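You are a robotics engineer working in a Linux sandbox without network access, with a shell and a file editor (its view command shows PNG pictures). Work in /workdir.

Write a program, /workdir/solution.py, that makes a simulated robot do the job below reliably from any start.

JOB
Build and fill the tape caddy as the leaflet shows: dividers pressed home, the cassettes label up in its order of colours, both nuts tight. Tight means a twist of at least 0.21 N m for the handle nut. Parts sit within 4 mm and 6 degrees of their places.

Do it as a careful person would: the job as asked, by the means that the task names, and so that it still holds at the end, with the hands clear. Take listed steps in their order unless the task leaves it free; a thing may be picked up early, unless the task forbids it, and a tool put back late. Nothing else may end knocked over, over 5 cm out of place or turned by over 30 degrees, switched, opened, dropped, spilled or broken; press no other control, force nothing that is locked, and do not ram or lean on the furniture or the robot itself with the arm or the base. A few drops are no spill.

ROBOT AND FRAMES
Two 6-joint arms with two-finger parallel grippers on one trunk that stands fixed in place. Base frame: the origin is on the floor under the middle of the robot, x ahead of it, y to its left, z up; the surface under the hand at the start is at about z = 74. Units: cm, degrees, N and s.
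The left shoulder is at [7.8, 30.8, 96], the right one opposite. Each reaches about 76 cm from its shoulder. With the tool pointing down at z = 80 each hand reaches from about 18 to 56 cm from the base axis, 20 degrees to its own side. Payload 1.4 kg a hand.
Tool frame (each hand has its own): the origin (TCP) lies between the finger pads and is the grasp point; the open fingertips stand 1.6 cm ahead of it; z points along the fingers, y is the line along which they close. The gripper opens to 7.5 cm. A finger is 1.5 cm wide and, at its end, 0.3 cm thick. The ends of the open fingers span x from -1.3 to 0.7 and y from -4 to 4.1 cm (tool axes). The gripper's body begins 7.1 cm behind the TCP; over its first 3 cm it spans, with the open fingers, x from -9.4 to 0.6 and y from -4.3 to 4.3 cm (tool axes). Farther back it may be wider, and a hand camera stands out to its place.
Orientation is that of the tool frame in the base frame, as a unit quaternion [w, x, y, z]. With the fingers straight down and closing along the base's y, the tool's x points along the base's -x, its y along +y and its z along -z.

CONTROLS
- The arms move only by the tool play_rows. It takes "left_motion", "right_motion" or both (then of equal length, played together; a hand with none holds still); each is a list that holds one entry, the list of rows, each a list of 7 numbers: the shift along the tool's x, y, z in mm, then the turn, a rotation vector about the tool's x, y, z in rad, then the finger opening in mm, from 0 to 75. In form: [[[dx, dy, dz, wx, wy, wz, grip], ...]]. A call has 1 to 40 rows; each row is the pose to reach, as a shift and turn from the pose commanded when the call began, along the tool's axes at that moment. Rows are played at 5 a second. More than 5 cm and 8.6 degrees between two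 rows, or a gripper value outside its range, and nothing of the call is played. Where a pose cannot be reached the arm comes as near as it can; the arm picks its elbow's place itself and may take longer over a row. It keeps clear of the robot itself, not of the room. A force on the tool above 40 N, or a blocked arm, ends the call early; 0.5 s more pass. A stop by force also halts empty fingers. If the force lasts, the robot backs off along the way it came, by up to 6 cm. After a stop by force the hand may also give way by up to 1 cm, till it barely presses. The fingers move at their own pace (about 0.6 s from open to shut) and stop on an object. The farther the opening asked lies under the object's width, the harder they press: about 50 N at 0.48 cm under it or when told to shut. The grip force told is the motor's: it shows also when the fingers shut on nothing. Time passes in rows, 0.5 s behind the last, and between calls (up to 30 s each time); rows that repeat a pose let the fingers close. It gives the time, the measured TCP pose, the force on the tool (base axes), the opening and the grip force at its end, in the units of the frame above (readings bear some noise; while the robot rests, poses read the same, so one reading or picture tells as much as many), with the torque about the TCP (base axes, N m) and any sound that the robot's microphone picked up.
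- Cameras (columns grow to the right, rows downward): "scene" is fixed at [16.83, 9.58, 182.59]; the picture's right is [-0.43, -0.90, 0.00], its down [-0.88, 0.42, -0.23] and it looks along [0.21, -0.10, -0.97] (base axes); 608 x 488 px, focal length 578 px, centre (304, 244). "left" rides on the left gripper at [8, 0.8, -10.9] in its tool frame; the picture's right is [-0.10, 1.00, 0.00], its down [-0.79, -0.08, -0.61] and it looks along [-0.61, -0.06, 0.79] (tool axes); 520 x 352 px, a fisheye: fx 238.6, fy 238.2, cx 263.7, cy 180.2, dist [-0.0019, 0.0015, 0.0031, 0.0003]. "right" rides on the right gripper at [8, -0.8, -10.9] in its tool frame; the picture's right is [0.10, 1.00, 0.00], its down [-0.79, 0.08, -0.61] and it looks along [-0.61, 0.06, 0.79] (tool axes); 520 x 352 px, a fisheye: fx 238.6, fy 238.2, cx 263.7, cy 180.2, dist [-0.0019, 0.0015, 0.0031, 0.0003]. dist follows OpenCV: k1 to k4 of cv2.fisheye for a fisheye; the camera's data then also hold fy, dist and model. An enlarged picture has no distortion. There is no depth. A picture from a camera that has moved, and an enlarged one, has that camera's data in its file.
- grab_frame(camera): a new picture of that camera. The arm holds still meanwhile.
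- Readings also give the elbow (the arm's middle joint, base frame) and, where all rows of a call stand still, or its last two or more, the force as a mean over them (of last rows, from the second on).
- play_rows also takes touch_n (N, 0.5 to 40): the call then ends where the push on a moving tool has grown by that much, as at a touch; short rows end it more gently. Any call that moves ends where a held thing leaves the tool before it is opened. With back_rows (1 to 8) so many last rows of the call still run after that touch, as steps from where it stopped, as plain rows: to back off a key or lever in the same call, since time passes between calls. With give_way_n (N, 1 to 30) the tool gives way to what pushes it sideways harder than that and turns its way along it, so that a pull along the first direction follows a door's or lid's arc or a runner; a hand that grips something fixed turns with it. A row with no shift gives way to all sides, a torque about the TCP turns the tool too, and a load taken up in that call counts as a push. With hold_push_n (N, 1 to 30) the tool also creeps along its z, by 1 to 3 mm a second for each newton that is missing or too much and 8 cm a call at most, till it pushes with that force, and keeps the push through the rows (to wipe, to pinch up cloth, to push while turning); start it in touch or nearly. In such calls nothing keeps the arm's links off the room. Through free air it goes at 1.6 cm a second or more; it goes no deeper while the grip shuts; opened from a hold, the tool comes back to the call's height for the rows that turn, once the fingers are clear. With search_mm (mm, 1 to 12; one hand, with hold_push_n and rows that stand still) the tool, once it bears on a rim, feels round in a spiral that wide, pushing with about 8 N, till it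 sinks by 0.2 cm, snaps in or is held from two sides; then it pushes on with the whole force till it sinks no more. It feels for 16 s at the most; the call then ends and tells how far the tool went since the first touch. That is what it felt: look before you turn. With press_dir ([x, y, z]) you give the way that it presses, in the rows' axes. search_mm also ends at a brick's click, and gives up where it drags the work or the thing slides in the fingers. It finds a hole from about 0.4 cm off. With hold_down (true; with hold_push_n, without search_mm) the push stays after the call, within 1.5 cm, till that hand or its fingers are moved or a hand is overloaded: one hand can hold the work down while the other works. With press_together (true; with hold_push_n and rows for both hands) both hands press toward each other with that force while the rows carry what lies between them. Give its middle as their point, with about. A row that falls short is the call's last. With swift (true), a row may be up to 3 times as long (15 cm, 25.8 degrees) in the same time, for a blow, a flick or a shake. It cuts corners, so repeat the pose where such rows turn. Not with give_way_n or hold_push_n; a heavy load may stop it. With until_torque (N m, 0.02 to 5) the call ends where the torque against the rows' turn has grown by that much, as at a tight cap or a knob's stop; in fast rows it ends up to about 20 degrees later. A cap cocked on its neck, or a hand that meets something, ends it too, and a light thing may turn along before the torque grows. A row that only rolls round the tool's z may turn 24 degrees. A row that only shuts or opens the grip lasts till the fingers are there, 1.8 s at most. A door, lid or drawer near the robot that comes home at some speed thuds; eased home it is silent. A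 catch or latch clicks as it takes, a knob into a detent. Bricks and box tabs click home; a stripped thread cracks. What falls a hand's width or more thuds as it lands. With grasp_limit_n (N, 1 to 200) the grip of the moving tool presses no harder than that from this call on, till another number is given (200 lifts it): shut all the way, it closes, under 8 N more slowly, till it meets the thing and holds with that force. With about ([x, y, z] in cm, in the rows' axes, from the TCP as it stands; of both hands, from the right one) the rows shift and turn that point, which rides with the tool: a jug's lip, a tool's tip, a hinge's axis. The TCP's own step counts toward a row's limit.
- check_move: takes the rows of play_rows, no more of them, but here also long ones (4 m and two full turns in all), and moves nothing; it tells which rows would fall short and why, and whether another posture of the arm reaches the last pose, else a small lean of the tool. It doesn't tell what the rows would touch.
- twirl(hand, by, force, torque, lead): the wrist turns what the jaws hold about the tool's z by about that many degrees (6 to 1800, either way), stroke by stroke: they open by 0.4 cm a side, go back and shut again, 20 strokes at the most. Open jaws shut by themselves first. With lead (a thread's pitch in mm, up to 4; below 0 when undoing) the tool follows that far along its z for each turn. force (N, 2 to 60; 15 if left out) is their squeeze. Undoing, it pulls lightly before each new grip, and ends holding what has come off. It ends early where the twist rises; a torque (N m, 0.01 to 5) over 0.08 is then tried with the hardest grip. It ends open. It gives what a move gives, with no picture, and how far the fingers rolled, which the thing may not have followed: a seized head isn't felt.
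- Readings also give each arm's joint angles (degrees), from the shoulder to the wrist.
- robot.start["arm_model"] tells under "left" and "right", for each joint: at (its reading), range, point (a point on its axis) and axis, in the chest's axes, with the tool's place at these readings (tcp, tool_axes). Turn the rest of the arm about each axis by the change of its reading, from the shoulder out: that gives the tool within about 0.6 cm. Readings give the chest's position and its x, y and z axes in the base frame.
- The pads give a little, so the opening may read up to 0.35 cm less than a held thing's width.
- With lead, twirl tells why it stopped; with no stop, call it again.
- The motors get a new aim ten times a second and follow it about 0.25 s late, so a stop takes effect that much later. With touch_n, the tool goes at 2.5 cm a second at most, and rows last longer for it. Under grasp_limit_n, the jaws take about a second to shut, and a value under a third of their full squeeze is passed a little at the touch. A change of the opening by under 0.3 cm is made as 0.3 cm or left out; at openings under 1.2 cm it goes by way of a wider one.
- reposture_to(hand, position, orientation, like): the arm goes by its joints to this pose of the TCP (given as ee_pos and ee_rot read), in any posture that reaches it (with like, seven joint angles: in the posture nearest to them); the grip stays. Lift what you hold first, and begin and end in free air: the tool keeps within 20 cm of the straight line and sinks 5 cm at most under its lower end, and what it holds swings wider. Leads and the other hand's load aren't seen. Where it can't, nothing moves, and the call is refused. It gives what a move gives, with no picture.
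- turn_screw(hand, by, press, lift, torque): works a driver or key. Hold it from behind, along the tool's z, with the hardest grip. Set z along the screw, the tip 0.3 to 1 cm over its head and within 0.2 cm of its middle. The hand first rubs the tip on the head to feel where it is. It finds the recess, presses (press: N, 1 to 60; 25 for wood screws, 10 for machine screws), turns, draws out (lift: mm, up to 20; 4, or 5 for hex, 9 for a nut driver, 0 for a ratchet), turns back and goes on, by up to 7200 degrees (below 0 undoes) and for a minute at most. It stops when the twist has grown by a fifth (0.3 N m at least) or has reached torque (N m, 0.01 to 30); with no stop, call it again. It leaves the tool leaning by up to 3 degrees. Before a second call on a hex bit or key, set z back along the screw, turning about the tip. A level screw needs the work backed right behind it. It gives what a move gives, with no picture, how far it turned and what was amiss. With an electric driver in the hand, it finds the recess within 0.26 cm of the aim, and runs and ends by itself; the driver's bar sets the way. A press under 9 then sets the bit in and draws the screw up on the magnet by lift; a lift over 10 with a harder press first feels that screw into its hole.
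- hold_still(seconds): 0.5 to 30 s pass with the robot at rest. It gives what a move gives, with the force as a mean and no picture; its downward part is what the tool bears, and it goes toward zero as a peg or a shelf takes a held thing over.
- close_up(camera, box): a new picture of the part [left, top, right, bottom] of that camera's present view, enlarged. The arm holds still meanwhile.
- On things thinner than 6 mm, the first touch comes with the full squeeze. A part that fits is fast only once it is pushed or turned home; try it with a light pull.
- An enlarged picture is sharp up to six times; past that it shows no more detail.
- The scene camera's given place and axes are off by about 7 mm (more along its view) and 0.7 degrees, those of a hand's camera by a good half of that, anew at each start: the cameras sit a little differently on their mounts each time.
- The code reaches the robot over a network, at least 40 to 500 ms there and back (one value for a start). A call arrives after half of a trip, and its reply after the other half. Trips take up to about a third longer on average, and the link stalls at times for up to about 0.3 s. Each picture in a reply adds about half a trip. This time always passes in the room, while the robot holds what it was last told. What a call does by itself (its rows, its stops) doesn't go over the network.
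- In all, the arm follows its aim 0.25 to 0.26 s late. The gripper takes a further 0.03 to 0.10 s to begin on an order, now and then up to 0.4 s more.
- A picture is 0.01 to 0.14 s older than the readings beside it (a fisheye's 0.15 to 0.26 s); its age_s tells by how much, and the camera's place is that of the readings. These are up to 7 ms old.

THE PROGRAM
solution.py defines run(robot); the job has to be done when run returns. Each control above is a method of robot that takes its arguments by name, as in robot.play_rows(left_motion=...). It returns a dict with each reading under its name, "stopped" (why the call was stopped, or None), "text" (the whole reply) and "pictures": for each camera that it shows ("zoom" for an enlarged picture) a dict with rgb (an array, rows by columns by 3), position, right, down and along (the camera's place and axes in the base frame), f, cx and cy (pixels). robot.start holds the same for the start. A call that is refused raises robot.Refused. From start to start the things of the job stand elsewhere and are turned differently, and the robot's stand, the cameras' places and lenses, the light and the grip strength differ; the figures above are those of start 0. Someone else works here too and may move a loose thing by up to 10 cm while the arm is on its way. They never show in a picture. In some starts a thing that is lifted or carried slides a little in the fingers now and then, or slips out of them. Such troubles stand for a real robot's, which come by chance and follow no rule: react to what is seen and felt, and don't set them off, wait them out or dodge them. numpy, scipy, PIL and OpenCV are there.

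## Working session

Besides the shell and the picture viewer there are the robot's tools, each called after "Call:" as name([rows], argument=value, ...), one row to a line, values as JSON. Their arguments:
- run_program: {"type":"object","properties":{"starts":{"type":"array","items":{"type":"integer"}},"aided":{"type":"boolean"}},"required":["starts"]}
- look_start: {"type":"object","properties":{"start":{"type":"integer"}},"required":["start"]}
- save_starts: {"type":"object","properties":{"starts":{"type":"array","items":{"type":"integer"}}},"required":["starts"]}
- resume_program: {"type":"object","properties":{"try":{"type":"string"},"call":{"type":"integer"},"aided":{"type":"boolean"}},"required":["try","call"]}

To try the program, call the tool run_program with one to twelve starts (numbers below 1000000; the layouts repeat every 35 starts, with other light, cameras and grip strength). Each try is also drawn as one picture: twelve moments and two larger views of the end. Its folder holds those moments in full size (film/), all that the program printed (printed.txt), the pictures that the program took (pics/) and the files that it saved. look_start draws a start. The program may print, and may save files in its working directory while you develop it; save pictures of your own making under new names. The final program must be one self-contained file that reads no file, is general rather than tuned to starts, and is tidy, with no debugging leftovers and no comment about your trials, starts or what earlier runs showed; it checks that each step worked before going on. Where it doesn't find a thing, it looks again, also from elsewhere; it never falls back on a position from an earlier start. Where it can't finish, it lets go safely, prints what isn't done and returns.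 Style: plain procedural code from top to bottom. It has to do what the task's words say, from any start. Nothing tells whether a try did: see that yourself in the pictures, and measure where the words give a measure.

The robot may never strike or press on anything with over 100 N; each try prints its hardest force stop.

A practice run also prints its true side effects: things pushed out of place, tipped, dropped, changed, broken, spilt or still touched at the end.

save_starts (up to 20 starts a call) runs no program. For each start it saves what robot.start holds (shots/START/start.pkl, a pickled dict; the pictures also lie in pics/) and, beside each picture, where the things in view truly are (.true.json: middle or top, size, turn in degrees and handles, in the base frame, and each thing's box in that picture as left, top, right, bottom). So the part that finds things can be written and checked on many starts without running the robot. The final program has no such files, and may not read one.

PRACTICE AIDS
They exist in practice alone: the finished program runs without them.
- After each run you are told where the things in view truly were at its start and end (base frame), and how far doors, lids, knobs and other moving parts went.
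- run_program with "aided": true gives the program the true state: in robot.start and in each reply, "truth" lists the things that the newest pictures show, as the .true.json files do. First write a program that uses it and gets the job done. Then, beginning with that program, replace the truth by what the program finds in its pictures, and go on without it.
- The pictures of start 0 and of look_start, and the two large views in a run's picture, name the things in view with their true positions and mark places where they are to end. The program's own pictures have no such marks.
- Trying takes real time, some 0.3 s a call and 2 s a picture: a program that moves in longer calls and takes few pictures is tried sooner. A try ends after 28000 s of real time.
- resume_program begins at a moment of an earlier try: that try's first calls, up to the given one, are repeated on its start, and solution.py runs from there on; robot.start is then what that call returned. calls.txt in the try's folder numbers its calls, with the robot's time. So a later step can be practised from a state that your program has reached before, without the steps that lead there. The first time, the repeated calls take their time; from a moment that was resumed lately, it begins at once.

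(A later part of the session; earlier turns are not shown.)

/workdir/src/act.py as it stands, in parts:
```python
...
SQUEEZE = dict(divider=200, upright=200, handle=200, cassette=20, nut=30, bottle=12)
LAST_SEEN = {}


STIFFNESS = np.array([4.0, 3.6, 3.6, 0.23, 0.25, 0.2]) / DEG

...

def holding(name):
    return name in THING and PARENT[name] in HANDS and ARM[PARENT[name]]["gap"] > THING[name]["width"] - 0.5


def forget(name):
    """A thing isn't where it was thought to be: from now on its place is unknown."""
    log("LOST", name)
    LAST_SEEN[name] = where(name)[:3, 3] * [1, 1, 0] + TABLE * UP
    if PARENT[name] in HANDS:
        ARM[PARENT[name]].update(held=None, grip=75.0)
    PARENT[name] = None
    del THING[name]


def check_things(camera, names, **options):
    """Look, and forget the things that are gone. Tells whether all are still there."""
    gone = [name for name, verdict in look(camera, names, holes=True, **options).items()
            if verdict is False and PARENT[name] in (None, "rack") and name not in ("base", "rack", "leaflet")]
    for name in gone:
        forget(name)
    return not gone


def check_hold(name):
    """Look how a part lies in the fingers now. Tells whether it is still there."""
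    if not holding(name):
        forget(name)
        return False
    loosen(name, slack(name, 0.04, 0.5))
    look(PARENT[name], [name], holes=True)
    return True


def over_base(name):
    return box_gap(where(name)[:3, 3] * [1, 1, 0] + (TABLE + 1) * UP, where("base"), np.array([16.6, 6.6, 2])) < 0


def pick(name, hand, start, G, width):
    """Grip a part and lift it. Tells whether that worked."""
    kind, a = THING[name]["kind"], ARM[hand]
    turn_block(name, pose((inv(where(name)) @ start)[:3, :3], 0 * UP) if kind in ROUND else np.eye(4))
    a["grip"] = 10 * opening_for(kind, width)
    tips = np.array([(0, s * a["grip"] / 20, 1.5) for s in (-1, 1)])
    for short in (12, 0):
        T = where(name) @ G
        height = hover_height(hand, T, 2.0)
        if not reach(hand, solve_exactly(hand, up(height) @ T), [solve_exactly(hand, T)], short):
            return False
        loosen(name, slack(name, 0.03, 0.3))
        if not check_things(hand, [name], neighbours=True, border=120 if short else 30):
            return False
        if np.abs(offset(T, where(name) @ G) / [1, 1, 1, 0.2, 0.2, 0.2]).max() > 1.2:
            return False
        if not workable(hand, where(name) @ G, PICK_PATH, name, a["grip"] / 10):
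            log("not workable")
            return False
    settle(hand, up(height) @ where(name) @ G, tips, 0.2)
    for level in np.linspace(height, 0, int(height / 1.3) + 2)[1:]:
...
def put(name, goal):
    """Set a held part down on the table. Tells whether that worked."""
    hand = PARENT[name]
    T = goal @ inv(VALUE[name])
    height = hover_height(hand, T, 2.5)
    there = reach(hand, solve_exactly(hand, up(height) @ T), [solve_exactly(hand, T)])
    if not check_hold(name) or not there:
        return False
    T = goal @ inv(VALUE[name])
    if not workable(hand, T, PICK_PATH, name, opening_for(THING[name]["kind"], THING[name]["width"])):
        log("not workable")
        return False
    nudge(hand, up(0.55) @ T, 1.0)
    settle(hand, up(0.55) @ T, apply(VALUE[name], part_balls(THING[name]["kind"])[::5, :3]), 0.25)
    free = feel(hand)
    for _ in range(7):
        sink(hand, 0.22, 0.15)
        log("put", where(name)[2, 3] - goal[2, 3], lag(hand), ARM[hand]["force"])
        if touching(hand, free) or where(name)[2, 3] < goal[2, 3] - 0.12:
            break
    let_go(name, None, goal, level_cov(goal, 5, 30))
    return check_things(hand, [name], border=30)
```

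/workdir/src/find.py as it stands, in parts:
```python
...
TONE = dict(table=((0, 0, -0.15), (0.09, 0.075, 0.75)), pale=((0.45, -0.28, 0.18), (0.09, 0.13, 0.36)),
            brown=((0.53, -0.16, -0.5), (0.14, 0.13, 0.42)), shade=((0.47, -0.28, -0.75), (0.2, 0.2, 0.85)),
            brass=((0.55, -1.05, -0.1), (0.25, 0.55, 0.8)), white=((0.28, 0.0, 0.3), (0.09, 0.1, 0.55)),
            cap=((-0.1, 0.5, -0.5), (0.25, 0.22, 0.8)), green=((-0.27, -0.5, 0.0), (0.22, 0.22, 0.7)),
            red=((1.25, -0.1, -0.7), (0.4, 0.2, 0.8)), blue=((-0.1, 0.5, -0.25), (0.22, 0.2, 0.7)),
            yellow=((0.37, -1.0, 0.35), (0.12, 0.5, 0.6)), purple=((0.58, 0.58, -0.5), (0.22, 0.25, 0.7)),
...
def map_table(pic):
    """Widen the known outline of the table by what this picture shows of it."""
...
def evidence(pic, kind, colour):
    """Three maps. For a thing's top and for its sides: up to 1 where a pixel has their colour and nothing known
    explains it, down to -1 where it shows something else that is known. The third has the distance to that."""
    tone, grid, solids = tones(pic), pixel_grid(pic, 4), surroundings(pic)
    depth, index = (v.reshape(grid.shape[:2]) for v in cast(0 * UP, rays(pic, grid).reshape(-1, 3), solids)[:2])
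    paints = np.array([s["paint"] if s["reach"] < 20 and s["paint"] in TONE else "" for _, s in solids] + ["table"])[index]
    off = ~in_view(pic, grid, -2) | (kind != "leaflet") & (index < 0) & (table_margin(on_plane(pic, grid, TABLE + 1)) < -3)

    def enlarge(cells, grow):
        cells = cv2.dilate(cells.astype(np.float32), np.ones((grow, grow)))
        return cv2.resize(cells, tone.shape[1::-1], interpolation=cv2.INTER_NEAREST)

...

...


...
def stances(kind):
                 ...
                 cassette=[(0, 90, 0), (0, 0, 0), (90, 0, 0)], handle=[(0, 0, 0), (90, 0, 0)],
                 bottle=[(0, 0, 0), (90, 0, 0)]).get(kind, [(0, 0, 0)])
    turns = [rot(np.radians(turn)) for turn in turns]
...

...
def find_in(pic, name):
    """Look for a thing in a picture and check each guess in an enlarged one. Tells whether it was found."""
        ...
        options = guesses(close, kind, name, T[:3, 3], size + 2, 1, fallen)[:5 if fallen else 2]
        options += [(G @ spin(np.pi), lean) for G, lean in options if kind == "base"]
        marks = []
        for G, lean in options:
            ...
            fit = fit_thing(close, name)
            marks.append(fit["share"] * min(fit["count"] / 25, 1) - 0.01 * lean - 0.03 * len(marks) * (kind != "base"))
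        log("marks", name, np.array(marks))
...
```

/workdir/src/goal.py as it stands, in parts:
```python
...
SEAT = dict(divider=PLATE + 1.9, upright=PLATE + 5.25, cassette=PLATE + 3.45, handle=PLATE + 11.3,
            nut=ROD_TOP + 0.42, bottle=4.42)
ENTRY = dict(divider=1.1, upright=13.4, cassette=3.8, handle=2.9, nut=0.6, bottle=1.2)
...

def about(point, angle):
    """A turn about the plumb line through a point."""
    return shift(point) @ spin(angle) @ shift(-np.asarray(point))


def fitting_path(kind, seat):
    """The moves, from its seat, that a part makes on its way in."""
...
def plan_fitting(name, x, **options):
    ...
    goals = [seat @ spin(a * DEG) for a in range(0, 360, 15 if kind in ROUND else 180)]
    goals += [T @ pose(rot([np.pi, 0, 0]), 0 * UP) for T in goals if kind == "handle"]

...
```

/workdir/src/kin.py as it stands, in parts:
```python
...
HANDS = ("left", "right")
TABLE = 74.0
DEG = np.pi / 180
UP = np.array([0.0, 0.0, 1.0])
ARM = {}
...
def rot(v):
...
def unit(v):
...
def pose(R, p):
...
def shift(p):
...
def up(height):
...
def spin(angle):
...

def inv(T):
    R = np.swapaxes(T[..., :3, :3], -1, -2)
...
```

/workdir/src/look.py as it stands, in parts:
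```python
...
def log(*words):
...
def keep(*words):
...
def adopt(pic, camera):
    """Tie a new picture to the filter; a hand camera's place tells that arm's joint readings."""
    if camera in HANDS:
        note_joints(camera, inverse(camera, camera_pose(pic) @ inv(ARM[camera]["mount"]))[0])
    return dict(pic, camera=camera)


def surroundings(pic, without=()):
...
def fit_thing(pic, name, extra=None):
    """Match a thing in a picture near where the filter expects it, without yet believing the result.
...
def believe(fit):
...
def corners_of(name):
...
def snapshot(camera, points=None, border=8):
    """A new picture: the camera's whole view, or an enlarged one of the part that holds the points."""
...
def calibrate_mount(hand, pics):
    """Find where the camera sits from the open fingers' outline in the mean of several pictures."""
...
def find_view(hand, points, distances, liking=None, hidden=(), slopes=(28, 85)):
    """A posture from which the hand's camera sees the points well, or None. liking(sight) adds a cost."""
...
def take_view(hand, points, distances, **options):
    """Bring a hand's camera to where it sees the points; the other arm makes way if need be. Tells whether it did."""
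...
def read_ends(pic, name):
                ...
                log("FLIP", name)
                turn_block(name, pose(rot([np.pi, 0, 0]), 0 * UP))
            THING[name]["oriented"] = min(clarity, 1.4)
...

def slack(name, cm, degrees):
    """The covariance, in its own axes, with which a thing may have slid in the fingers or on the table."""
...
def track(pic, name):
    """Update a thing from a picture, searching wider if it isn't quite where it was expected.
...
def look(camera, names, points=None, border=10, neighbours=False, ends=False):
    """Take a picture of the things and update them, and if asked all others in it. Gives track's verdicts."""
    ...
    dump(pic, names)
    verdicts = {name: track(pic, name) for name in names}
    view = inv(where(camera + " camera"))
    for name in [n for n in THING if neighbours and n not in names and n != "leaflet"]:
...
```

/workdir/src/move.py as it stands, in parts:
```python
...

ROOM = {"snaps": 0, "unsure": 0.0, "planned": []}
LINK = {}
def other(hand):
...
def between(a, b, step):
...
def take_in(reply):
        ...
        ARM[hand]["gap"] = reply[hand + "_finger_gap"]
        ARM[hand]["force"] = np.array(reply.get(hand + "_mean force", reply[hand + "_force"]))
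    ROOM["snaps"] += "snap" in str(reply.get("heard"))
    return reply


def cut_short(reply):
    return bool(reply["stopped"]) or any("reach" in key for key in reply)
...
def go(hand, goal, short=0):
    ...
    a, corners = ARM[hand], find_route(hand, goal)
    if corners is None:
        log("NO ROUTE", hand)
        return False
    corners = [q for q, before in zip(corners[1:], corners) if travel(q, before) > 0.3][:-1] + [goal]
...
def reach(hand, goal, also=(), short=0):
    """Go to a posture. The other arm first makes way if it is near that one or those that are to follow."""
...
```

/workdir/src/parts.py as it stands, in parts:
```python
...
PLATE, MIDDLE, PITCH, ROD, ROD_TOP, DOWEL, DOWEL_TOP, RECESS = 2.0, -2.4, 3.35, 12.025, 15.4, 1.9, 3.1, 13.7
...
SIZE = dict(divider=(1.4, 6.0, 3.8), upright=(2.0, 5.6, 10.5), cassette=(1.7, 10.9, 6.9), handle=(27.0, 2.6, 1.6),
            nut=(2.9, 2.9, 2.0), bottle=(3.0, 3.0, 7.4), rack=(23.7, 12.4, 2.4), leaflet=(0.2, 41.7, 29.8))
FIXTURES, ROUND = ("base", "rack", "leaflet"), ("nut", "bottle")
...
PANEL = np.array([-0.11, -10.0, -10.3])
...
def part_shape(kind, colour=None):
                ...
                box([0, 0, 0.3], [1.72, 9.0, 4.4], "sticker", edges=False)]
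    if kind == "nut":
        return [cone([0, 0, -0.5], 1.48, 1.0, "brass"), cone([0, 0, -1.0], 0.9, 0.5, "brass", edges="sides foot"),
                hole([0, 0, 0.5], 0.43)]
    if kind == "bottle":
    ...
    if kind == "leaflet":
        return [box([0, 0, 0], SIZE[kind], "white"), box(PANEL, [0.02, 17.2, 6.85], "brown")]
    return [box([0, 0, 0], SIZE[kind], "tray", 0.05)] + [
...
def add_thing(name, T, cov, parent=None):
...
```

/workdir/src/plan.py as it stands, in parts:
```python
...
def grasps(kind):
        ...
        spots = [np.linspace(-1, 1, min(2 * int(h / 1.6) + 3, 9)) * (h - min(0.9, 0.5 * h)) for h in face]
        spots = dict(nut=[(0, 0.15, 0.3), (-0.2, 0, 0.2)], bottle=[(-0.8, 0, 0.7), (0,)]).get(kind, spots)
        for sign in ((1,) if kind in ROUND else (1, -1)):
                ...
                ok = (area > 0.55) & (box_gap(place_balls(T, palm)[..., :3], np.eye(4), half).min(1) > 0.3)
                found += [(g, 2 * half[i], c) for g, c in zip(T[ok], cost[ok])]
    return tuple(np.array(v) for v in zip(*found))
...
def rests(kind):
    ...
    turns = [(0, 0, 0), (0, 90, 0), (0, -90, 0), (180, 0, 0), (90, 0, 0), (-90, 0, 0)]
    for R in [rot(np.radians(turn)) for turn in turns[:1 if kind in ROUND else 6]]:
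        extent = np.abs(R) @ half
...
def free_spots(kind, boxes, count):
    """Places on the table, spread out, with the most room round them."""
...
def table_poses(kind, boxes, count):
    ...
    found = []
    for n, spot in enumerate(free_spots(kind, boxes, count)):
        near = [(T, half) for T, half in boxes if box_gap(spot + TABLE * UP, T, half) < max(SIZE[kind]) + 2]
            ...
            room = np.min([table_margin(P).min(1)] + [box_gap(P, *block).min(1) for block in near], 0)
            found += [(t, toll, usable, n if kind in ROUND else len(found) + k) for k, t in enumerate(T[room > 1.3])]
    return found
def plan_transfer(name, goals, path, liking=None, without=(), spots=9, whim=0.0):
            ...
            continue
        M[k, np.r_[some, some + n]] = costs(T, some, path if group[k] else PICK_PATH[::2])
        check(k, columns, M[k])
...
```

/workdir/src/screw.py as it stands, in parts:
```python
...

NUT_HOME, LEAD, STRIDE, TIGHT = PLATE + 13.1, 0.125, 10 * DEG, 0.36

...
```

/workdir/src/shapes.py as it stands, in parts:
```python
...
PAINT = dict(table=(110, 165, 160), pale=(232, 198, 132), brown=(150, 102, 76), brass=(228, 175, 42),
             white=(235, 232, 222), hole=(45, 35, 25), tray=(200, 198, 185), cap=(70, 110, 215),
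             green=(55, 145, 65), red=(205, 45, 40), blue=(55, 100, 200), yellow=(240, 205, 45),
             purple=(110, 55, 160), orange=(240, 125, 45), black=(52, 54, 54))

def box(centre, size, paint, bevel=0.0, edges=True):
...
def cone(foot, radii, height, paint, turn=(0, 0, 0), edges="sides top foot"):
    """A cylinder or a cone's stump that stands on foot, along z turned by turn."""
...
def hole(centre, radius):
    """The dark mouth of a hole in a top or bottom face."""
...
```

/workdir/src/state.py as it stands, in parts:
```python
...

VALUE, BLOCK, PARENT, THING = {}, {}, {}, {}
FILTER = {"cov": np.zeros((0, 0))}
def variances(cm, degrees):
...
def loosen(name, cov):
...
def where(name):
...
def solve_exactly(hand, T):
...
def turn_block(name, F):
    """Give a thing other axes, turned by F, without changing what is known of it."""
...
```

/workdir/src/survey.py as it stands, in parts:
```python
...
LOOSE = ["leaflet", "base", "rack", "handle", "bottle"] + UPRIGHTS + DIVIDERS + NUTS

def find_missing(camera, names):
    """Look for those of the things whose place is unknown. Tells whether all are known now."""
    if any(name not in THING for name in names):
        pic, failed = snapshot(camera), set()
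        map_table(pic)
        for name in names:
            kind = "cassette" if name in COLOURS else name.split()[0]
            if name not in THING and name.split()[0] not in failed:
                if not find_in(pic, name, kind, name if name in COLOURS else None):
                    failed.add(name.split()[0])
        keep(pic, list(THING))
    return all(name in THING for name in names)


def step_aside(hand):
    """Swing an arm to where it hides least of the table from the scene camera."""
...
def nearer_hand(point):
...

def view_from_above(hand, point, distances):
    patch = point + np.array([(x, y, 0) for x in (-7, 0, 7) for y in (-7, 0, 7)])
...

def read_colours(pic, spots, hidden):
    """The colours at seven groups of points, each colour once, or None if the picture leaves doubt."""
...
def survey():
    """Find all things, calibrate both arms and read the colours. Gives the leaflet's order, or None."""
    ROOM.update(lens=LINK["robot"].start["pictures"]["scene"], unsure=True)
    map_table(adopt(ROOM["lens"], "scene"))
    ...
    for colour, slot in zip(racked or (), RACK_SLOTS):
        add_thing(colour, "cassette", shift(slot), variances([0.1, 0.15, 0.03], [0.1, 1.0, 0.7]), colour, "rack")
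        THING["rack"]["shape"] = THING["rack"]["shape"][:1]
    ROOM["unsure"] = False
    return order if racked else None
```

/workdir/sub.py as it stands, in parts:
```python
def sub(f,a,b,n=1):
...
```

View /workdir/v/m.png

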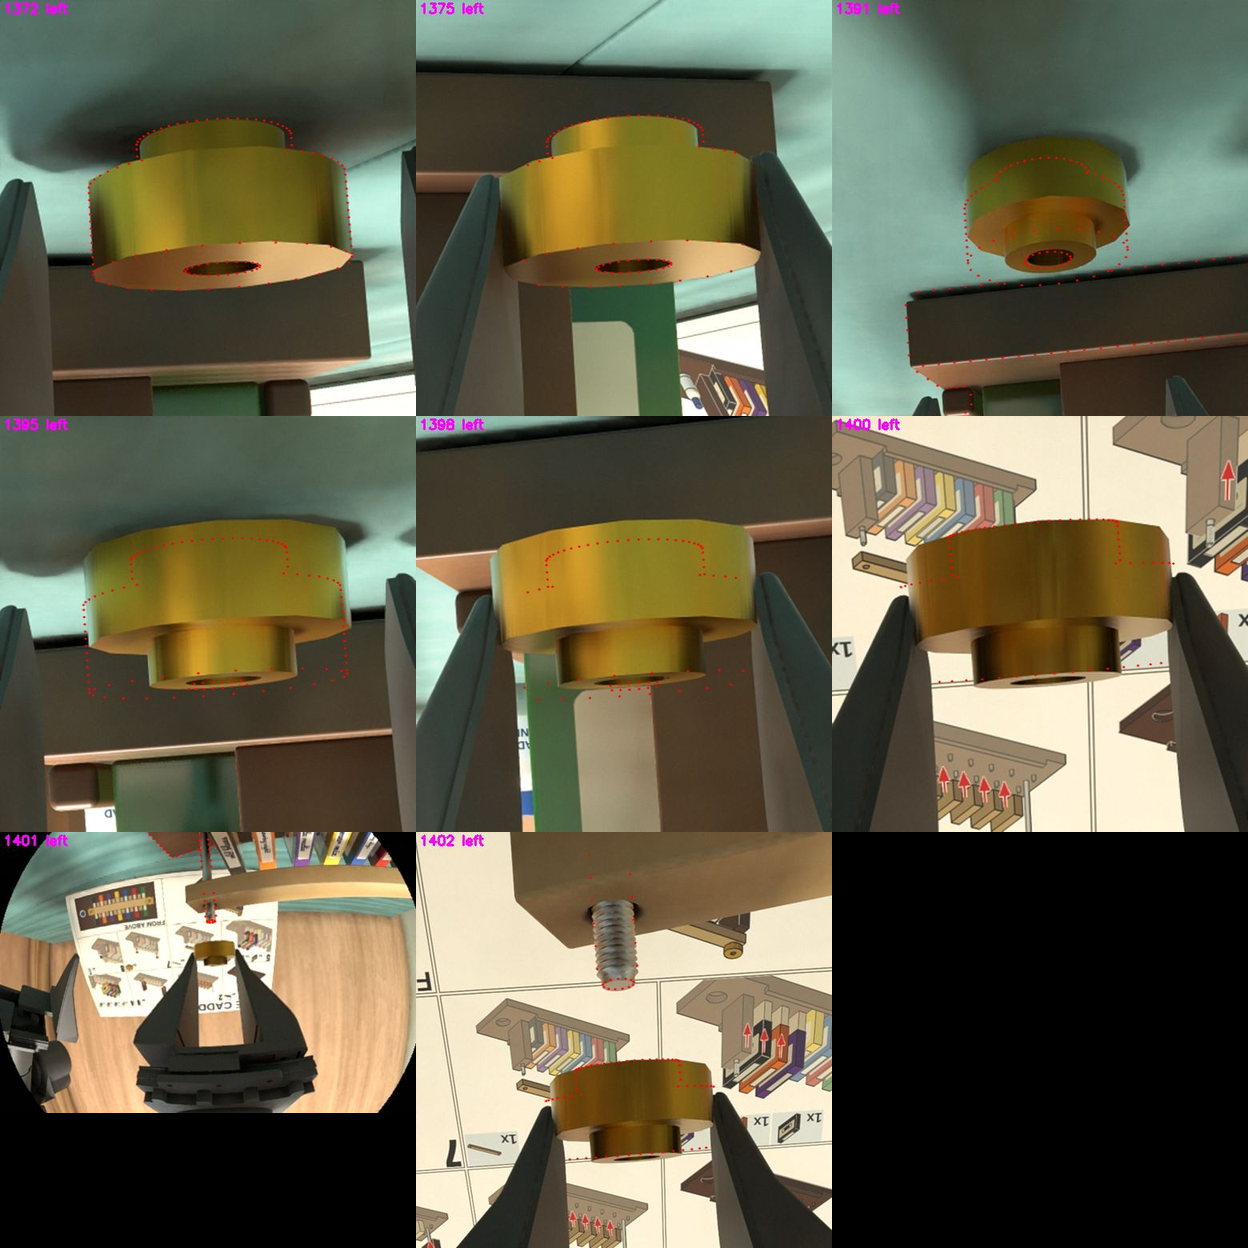

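```bash
cd /workdir && cat > /tmp/e3.py <<'E'
import sys; sys.path.insert(0,'/workdir')
from sub import *
# paints of the leaflet
sub('shapes.py','cap=(70, 110, 215),','cap=(70, 110, 215),')
sub('shapes.py','black=(52, 54, 54))','black=(52, 54, 54), paper=(235, 232, 222),\n             panel=(150, 102, 76))')
sub('parts.py','SIZE[kind], "white"), box(PANEL, [0.02, 17.2, 6.85], "brown")]','SIZE[kind], "paper"), box(PANEL, [0.02, 17.2, 6.85], "panel")]')
sub('find.py','if s["reach"] < 20 and s["paint"] in TONE else','if s["paint"] in TONE else')
# the nut about its true middle
sub('parts.py','nut=(2.9, 2.9, 2.0)','nut=(2.9, 2.9, 1.5)')
sub('parts.py','''        return [cone([0, 0, -0.5], 1.48, 1.0, "brass"), cone([0, 0, -1.0], 0.9, 0.5, "brass", edges="sides foot"),
                hole([0, 0, 0.5], 0.43)]''','''        return [cone([0, 0, -0.25], 1.48, 1.0, "brass"), cone([0, 0, -0.75], 0.9, 0.5, "brass", edges="sides foot"),
                hole([0, 0, 0.75], 0.43), hole([0, 0, -0.75], 0.43)]''')
sub('goal.py','nut=ROD_TOP + 0.42','nut=ROD_TOP + 0.17')
sub('screw.py','PLATE + 13.1,','PLATE + 12.85,')
sub('find.py','bottle=[(0, 0, 0), (90, 0, 0)]).get','bottle=[(0, 0, 0), (90, 0, 0)], nut=[(0, 0, 0), (90, 0, 0)]).get')
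sub('find.py','''        options += [(G @ spin(np.pi), lean) for G, lean in options if kind == "base"]
''','''        options += [(G @ (FLIP if kind == "nut" else spin(np.pi)), lean) for G, lean in options
                    if kind == "base" or kind == "nut" and fallen]
''')
sub('find.py','- 0.03 * len(marks) * (kind != "base"))','- 0.02 * len(marks) * (kind != "base"))')
sub('kin.py','''def inv(T):''','''FLIP = np.diag([1.0, -1.0, -1.0, 1.0])


def inv(T):''')
sub('goal.py','T @ pose(rot([np.pi, 0, 0]), 0 * UP) for','T @ FLIP for')
sub('look.py','turn_block(name, pose(rot([np.pi, 0, 0]), 0 * UP))','turn_block(name, FLIP)')
sub('plan.py','spots = dict(nut=[(0, 0.15, 0.3), (-0.2, 0, 0.2)],','spots = dict(nut=[(0, 0.15, 0.3, 0.5, -0.15, -0.3, -0.5), (-0.4, -0.2, 0, 0.2, 0.4)],')
sub('plan.py','''                found += [(g, 2 * half[i], c) for g, c in zip(T[ok], cost[ok])]''','''                if kind == "nut":
                    ok, T = ok & (centre[2] * R[:, 2, 2] <= 0), up(0.25) @ T
                found += [(g, 2 * half[i], c) for g, c in zip(T[ok], cost[ok])]''')
sub('plan.py','turns[:1 if kind in ROUND else 6]','turns[:dict(bottle=1, nut=4).get(kind, 6)]')
sub('plan.py','''            found += [(t, toll, usable, n if kind in ROUND else len(found) + k) for k, t in enumerate(T[room > 1.3])]''',
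 '''            found += [(t, toll, usable, len(found) + k * (kind not in ROUND or abs(rest[2, 2]) < 0.5))
                      for k, t in enumerate(T[room > 1.3])]''')
sub('plan.py','    for n, spot in enumerate(free_spots(kind, boxes, count)):','    for spot in free_spots(kind, boxes, count):')
sub('plan.py','''        M[k, np.r_[some, some + n]] = costs''','''        if group[k] and not spots:
            some = some[np.isfinite(M[:len(starts)].min(0).reshape(2, n).min(0)[some])]
        M[k, np.r_[some, some + n]] = costs''')
sub('look.py','def slack(name','''def read_nut(pic, name):
    """Turn a nut's pose over if the picture shows its collar on the other side."""
    plain = fit_thing(pic, name)
    if PARENT[name] != "base" and plain["share"] < 0.75 and plain["count"] > 35:
        shares = []
        for _ in range(2):
            shares.append(fit_thing(pic, name, slack(name, 0.4, 4))["share"])
            turn_block(name, FLIP)
        log("nut sides", name, np.array(shares))
        if shares[1] > max(shares[0] + 0.15, 0.65):
            log("FLIP", name)
            turn_block(name, FLIP)


def slack(name''')
sub('look.py','''    verdicts = {name: track(pic, name) for name in names}
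''','''    for name in names:
        if ends and THING[name]["kind"] == "nut":
            read_nut(pic, name)
    verdicts = {name: track(pic, name) for name in names}
''')
sub('state.py','VALUE, BLOCK, PARENT, THING = {}, {}, {}, {}','VALUE, BLOCK, PARENT, THING, LAST_SEEN = {}, {}, {}, {}, {}')
sub('act.py','LAST_SEEN = {}\n\n\n','')
sub('move.py','"unsure": 0.0, "planned": []}','"unsure": 0.0, "planned": [], "shifted": set()}')
sub('move.py','''reply[hand + "_force"]))
''','''reply[hand + "_force"]))
        held = ARM[hand]["held"]
        if held and ARM[hand]["gap"] < THING[held]["width"] - 0.5:
            THING[held].setdefault("fell from", where(held))
''')
sub('move.py','def cut_short','''def holding(name):
    return name in THING and PARENT[name] in HANDS and "fell from" not in THING[name]


def cut_short''')
sub('move.py','''    if corners is None:
        log("NO ROUTE", hand)
''','''    if corners is None or a["held"] and not holding(a["held"]):
        log("NO ROUTE", hand)
''')
# survey
between('survey.py','def find_missing','def step_aside','''def find_missing(camera, names):
    """Look for those of the things whose place is unknown. Tells whether all are known now."""
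    if any(name not in THING for name in names):
        pic, failed = snapshot(camera), set()
        map_table(pic)
        for name in names:
            if name not in THING and name.split()[0] not in failed and not find_in(pic, name):
                failed.add(name.split()[0])
        keep(pic, list(THING))
    return all(name in THING for name in names)


''')
between('survey.py','def view_from_above','def read_colours','''def unlike(sights):
    """A cost for lines of sight that are near earlier ones."""
    return lambda sight: sum(3 * np.exp(-np.sum((sight - earlier) ** 2, 1) / 0.3) for earlier in sights)


def sight_line(hand, point):
    return unit(point - where(hand + " camera")[:3, 3])


def view_from_above(hand, point, sights):
    patch = point + np.array([(x, y, 0) for x in (-7, 0, 7) for y in (-7, 0, 7)])
    there = take_view(hand, patch, (26, 36), liking=unlike(sights), hidden=list(THING), slopes=(40, 88))
    sights.append(sight_line(hand, point))
    return there


def confirm(name, camera):
    """Look at a part that was just found from another side too, and drop the find if it doesn't hold."""
    sights = [sight_line(camera, where(name)[:3, 3])]
    for hand in sorted(HANDS, key=lambda hand: hand != nearer_hand(where(name)[:3, 3])):
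        if not ARM[hand]["held"] and take_view(hand, corners_of(name), (20, 32), liking=unlike(sights), hidden=[name]):
            verdict = look(hand, [name], border=40, ends=True)[name]
            log("confirm", name, verdict)
            if verdict is False:
                del THING[name]
            if verdict is not None:
                break
    return name in THING


def search(names):
    """Look for things with every camera, from more and more places; for a lost part, first where it was last
    seen. Tells whether all were found."""
    before, near, sights = ROOM["unsure"], LAST_SEEN.get(names[0]), []
    ROOM["unsure"] = max(before, 11.0)
    spots = [np.array([x, y, TABLE]) for x in (58, 34) for y in (0, 25, -25, 45, -45)]
    if near is None:
        spots = [None] + spots[:3] + [None] + spots[3:] + [None] + spots[::-1]
    else:
        spots = [near, near, None, near, near, None] + sorted(spots, key=lambda p: np.linalg.norm(p - near)) + [near] * 3
    for k, spot in enumerate(spots):
        if all(name in THING for name in names):
            break
        if spot is None:
            camera = "scene"
            for hand in HANDS * (k > 2):
                step_aside(hand)
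        else:
            camera = nearer_hand(spot) if k % 2 == 0 or abs(spot[1]) > 15 else other(nearer_hand(spot))
            camera = other(camera) if ARM[camera]["held"] else camera
            if not view_from_above(camera, spot, sights if spot is near else []):
                continue
        if find_missing(camera, names) and near is not None:
            confirm(names[0], camera)
    ROOM["unsure"] = before
    return all(name in THING for name in names)


def relocate(name):
    """Find the base, the rack or the leaflet, with all that rides on it, wherever it was pushed to."""
    old, extra, sights, ROOM["unsure"] = VALUE[name], slack(name, 2.0, 8), [], 17.0
    steps = [(shift([x, y, 0]), angle * DEG) for x in range(-8, 9, 4) for y in range(-8, 9, 4) for angle in (-20, 0, 20)]
    for k, camera in enumerate(("scene", "scene") + HANDS * 2):
        for hand in HANDS * (k == 1):
            step_aside(hand)
        if camera in HANDS and not view_from_above(camera, old[:3, 3] * [1, 1, 0] + TABLE * UP, sights):
            continue
        pic, fits = snapshot(camera, corners_of(name), 200 if camera in HANDS else 65), []
        for step, angle in steps:
            VALUE[name] = step @ about(old[:3, 3], angle) @ old
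            fits.append((fit_thing(pic, name, extra), VALUE[name]))
        marks = [fit["share"] * min(fit["count"] / 60, 1) for fit, _ in fits]
        log("RELOCATE", name, camera, np.sort(marks)[::-1][:12])
        if max(marks) > 0.62:
            fit, VALUE[name] = fits[np.argmax(marks)]
            loosen(name, extra)
            believe(fit)
            keep(pic, [name])
            break
        VALUE[name] = old
    ROOM["unsure"] = 0.0


def calibrate(hand):
    """Learn an arm's true geometry by looking at the base from several sides."""
    pics, sights, good = [], [], 0
    for _ in range(9):
        if good == 5 or not take_view(hand, corners_of("base"), (32, 42) if good < 2 else (24, 36),
                                      liking=unlike(sights), hidden=["base"]):
            continue
        sights.append(sight_line(hand, where("base")[:3, 3]))
        pics.append(snapshot(hand))
        fit = fit_thing(pics[-1], "base")
        if fit["share"] < 0.6:
            fit = max(fit, *[fit_thing(pics[-1], "base", variances(cm, 2 * cm)) for cm in (1.0, 2.5)], key=lambda f: f["share"])
        log("calibrate", hand, fit["share"], fit["count"], fit["surprise"], fit["change"] * [1, 1, 1, 57, 57, 57])
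        if fit["share"] > 0.5:
            believe(fit)
            good += 1
            if good == 3:
                find_missing(hand, LOOSE)
        keep(pics[-1], ["base"])
    return bool(pics) and calibrate_mount(hand, pics) and good >= 3


''')
sub('survey.py','''        if camera in HANDS:
            q = find_view(camera, flat[::5], (22, 42), hidden=[name], slopes=(20, 60) if name == "leaflet" else (55, 88))
            if q is None or not reach(camera, q):
                continue
''','''        if camera in HANDS and not take_view(camera, flat[::5], (22, 42), hidden=[name],
                                             slopes=(20, 60) if name == "leaflet" else (55, 88)):
            continue
''')
sub('survey.py','unsure=True)','unsure=11.0)')
sub('survey.py','''add_thing(colour, "cassette", shift(slot), variances([0.1, 0.15, 0.03], [0.1, 1.0, 0.7]), colour, "rack")
        THING["rack"]["shape"] = THING["rack"]["shape"][:1]
    ROOM["unsure"] = False''','''add_thing(colour, shift(slot), variances([0.1, 0.15, 0.03], [0.1, 1.0, 0.7]), "rack")
        THING[colour]["oriented"], THING["rack"]["shape"] = 0.7, THING["rack"]["shape"][:1]
    ROOM["unsure"] = 0.0''')
between('goal.py','def about(','def fitting_path','')
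sub('kin.py','FLIP = ','''def about(point, angle):
    """A turn about the plumb line through a point."""
    return shift(point) @ spin(angle) @ shift(-np.asarray(point))


FLIP = ''')
# act
between('act.py','def holding(name)','def check_hold','''def forget(name):
    """A thing isn't where it was thought to be: from now on its place is unknown."""
    log("LOST", name)
    LAST_SEEN[name] = THING[name].get("fell from", where(name))[:3, 3] * [1, 1, 0] + TABLE * UP
    if PARENT[name] in HANDS:
        ARM[PARENT[name]].update(held=None, grip=75.0)
    PARENT[name] = None
    del THING[name]


def in_place(name):
    """Ask the scene camera whether the base, the rack or the leaflet still stands where it did, and note it if not."""
    if look("scene", [name], border=40)[name] is False:
        log("SHIFTED", name)
        ROOM["shifted"].add(name)
    return name not in ROOM["shifted"]


def check_things(camera, names, **options):
    """Look, and forget the parts that are gone. Tells whether all things are still where they were."""
    gone = [name for name, verdict in look(camera, names, ends=True, **options).items()
            if verdict is False and PARENT[name] in (None, "rack")]
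    shifted = [name for name in FIXTURES if any(name in (n, PARENT[n]) for n in gone) and not in_place(name)]
    lost = [name for name in gone if name not in FIXTURES and PARENT[name] not in shifted]
    for name in lost:
        forget(name)
    return not (lost or shifted)


def check_table():
    """Whether all that is loose on the table still is where it was."""
    loose = [name for name in THING if PARENT[name] is None]
    for name in loose:
        loosen(name, slack(name, 0.02, 0.1))
    return check_things("scene", loose)


def approach(hand, goal, also):
    """Go to a posture, but stop short of it to see whether anything was moved meanwhile."""
    return reach(hand, goal, also, 12) and check_table() and reach(hand, goal, also)


''')
sub('act.py','look(PARENT[name], [name], holes=True)','look(PARENT[name], [name], ends=True)')
sub('act.py','there = reach(hand, solve_exactly(hand, up(height) @ T), [solve_exactly(hand, T)])','there = approach(hand, solve_exactly(hand, up(height) @ T), [solve_exactly(hand, T)])')
sub('act.py','''        if not check_things(hand, [name], neighbours=True, border=120 if short else 30):''','''        if short and not check_table() or not check_things(hand, [name], neighbours=True, border=120 if short else 30):''')
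E
python /tmp/e3.py && echo ok
```

```text
ok
```

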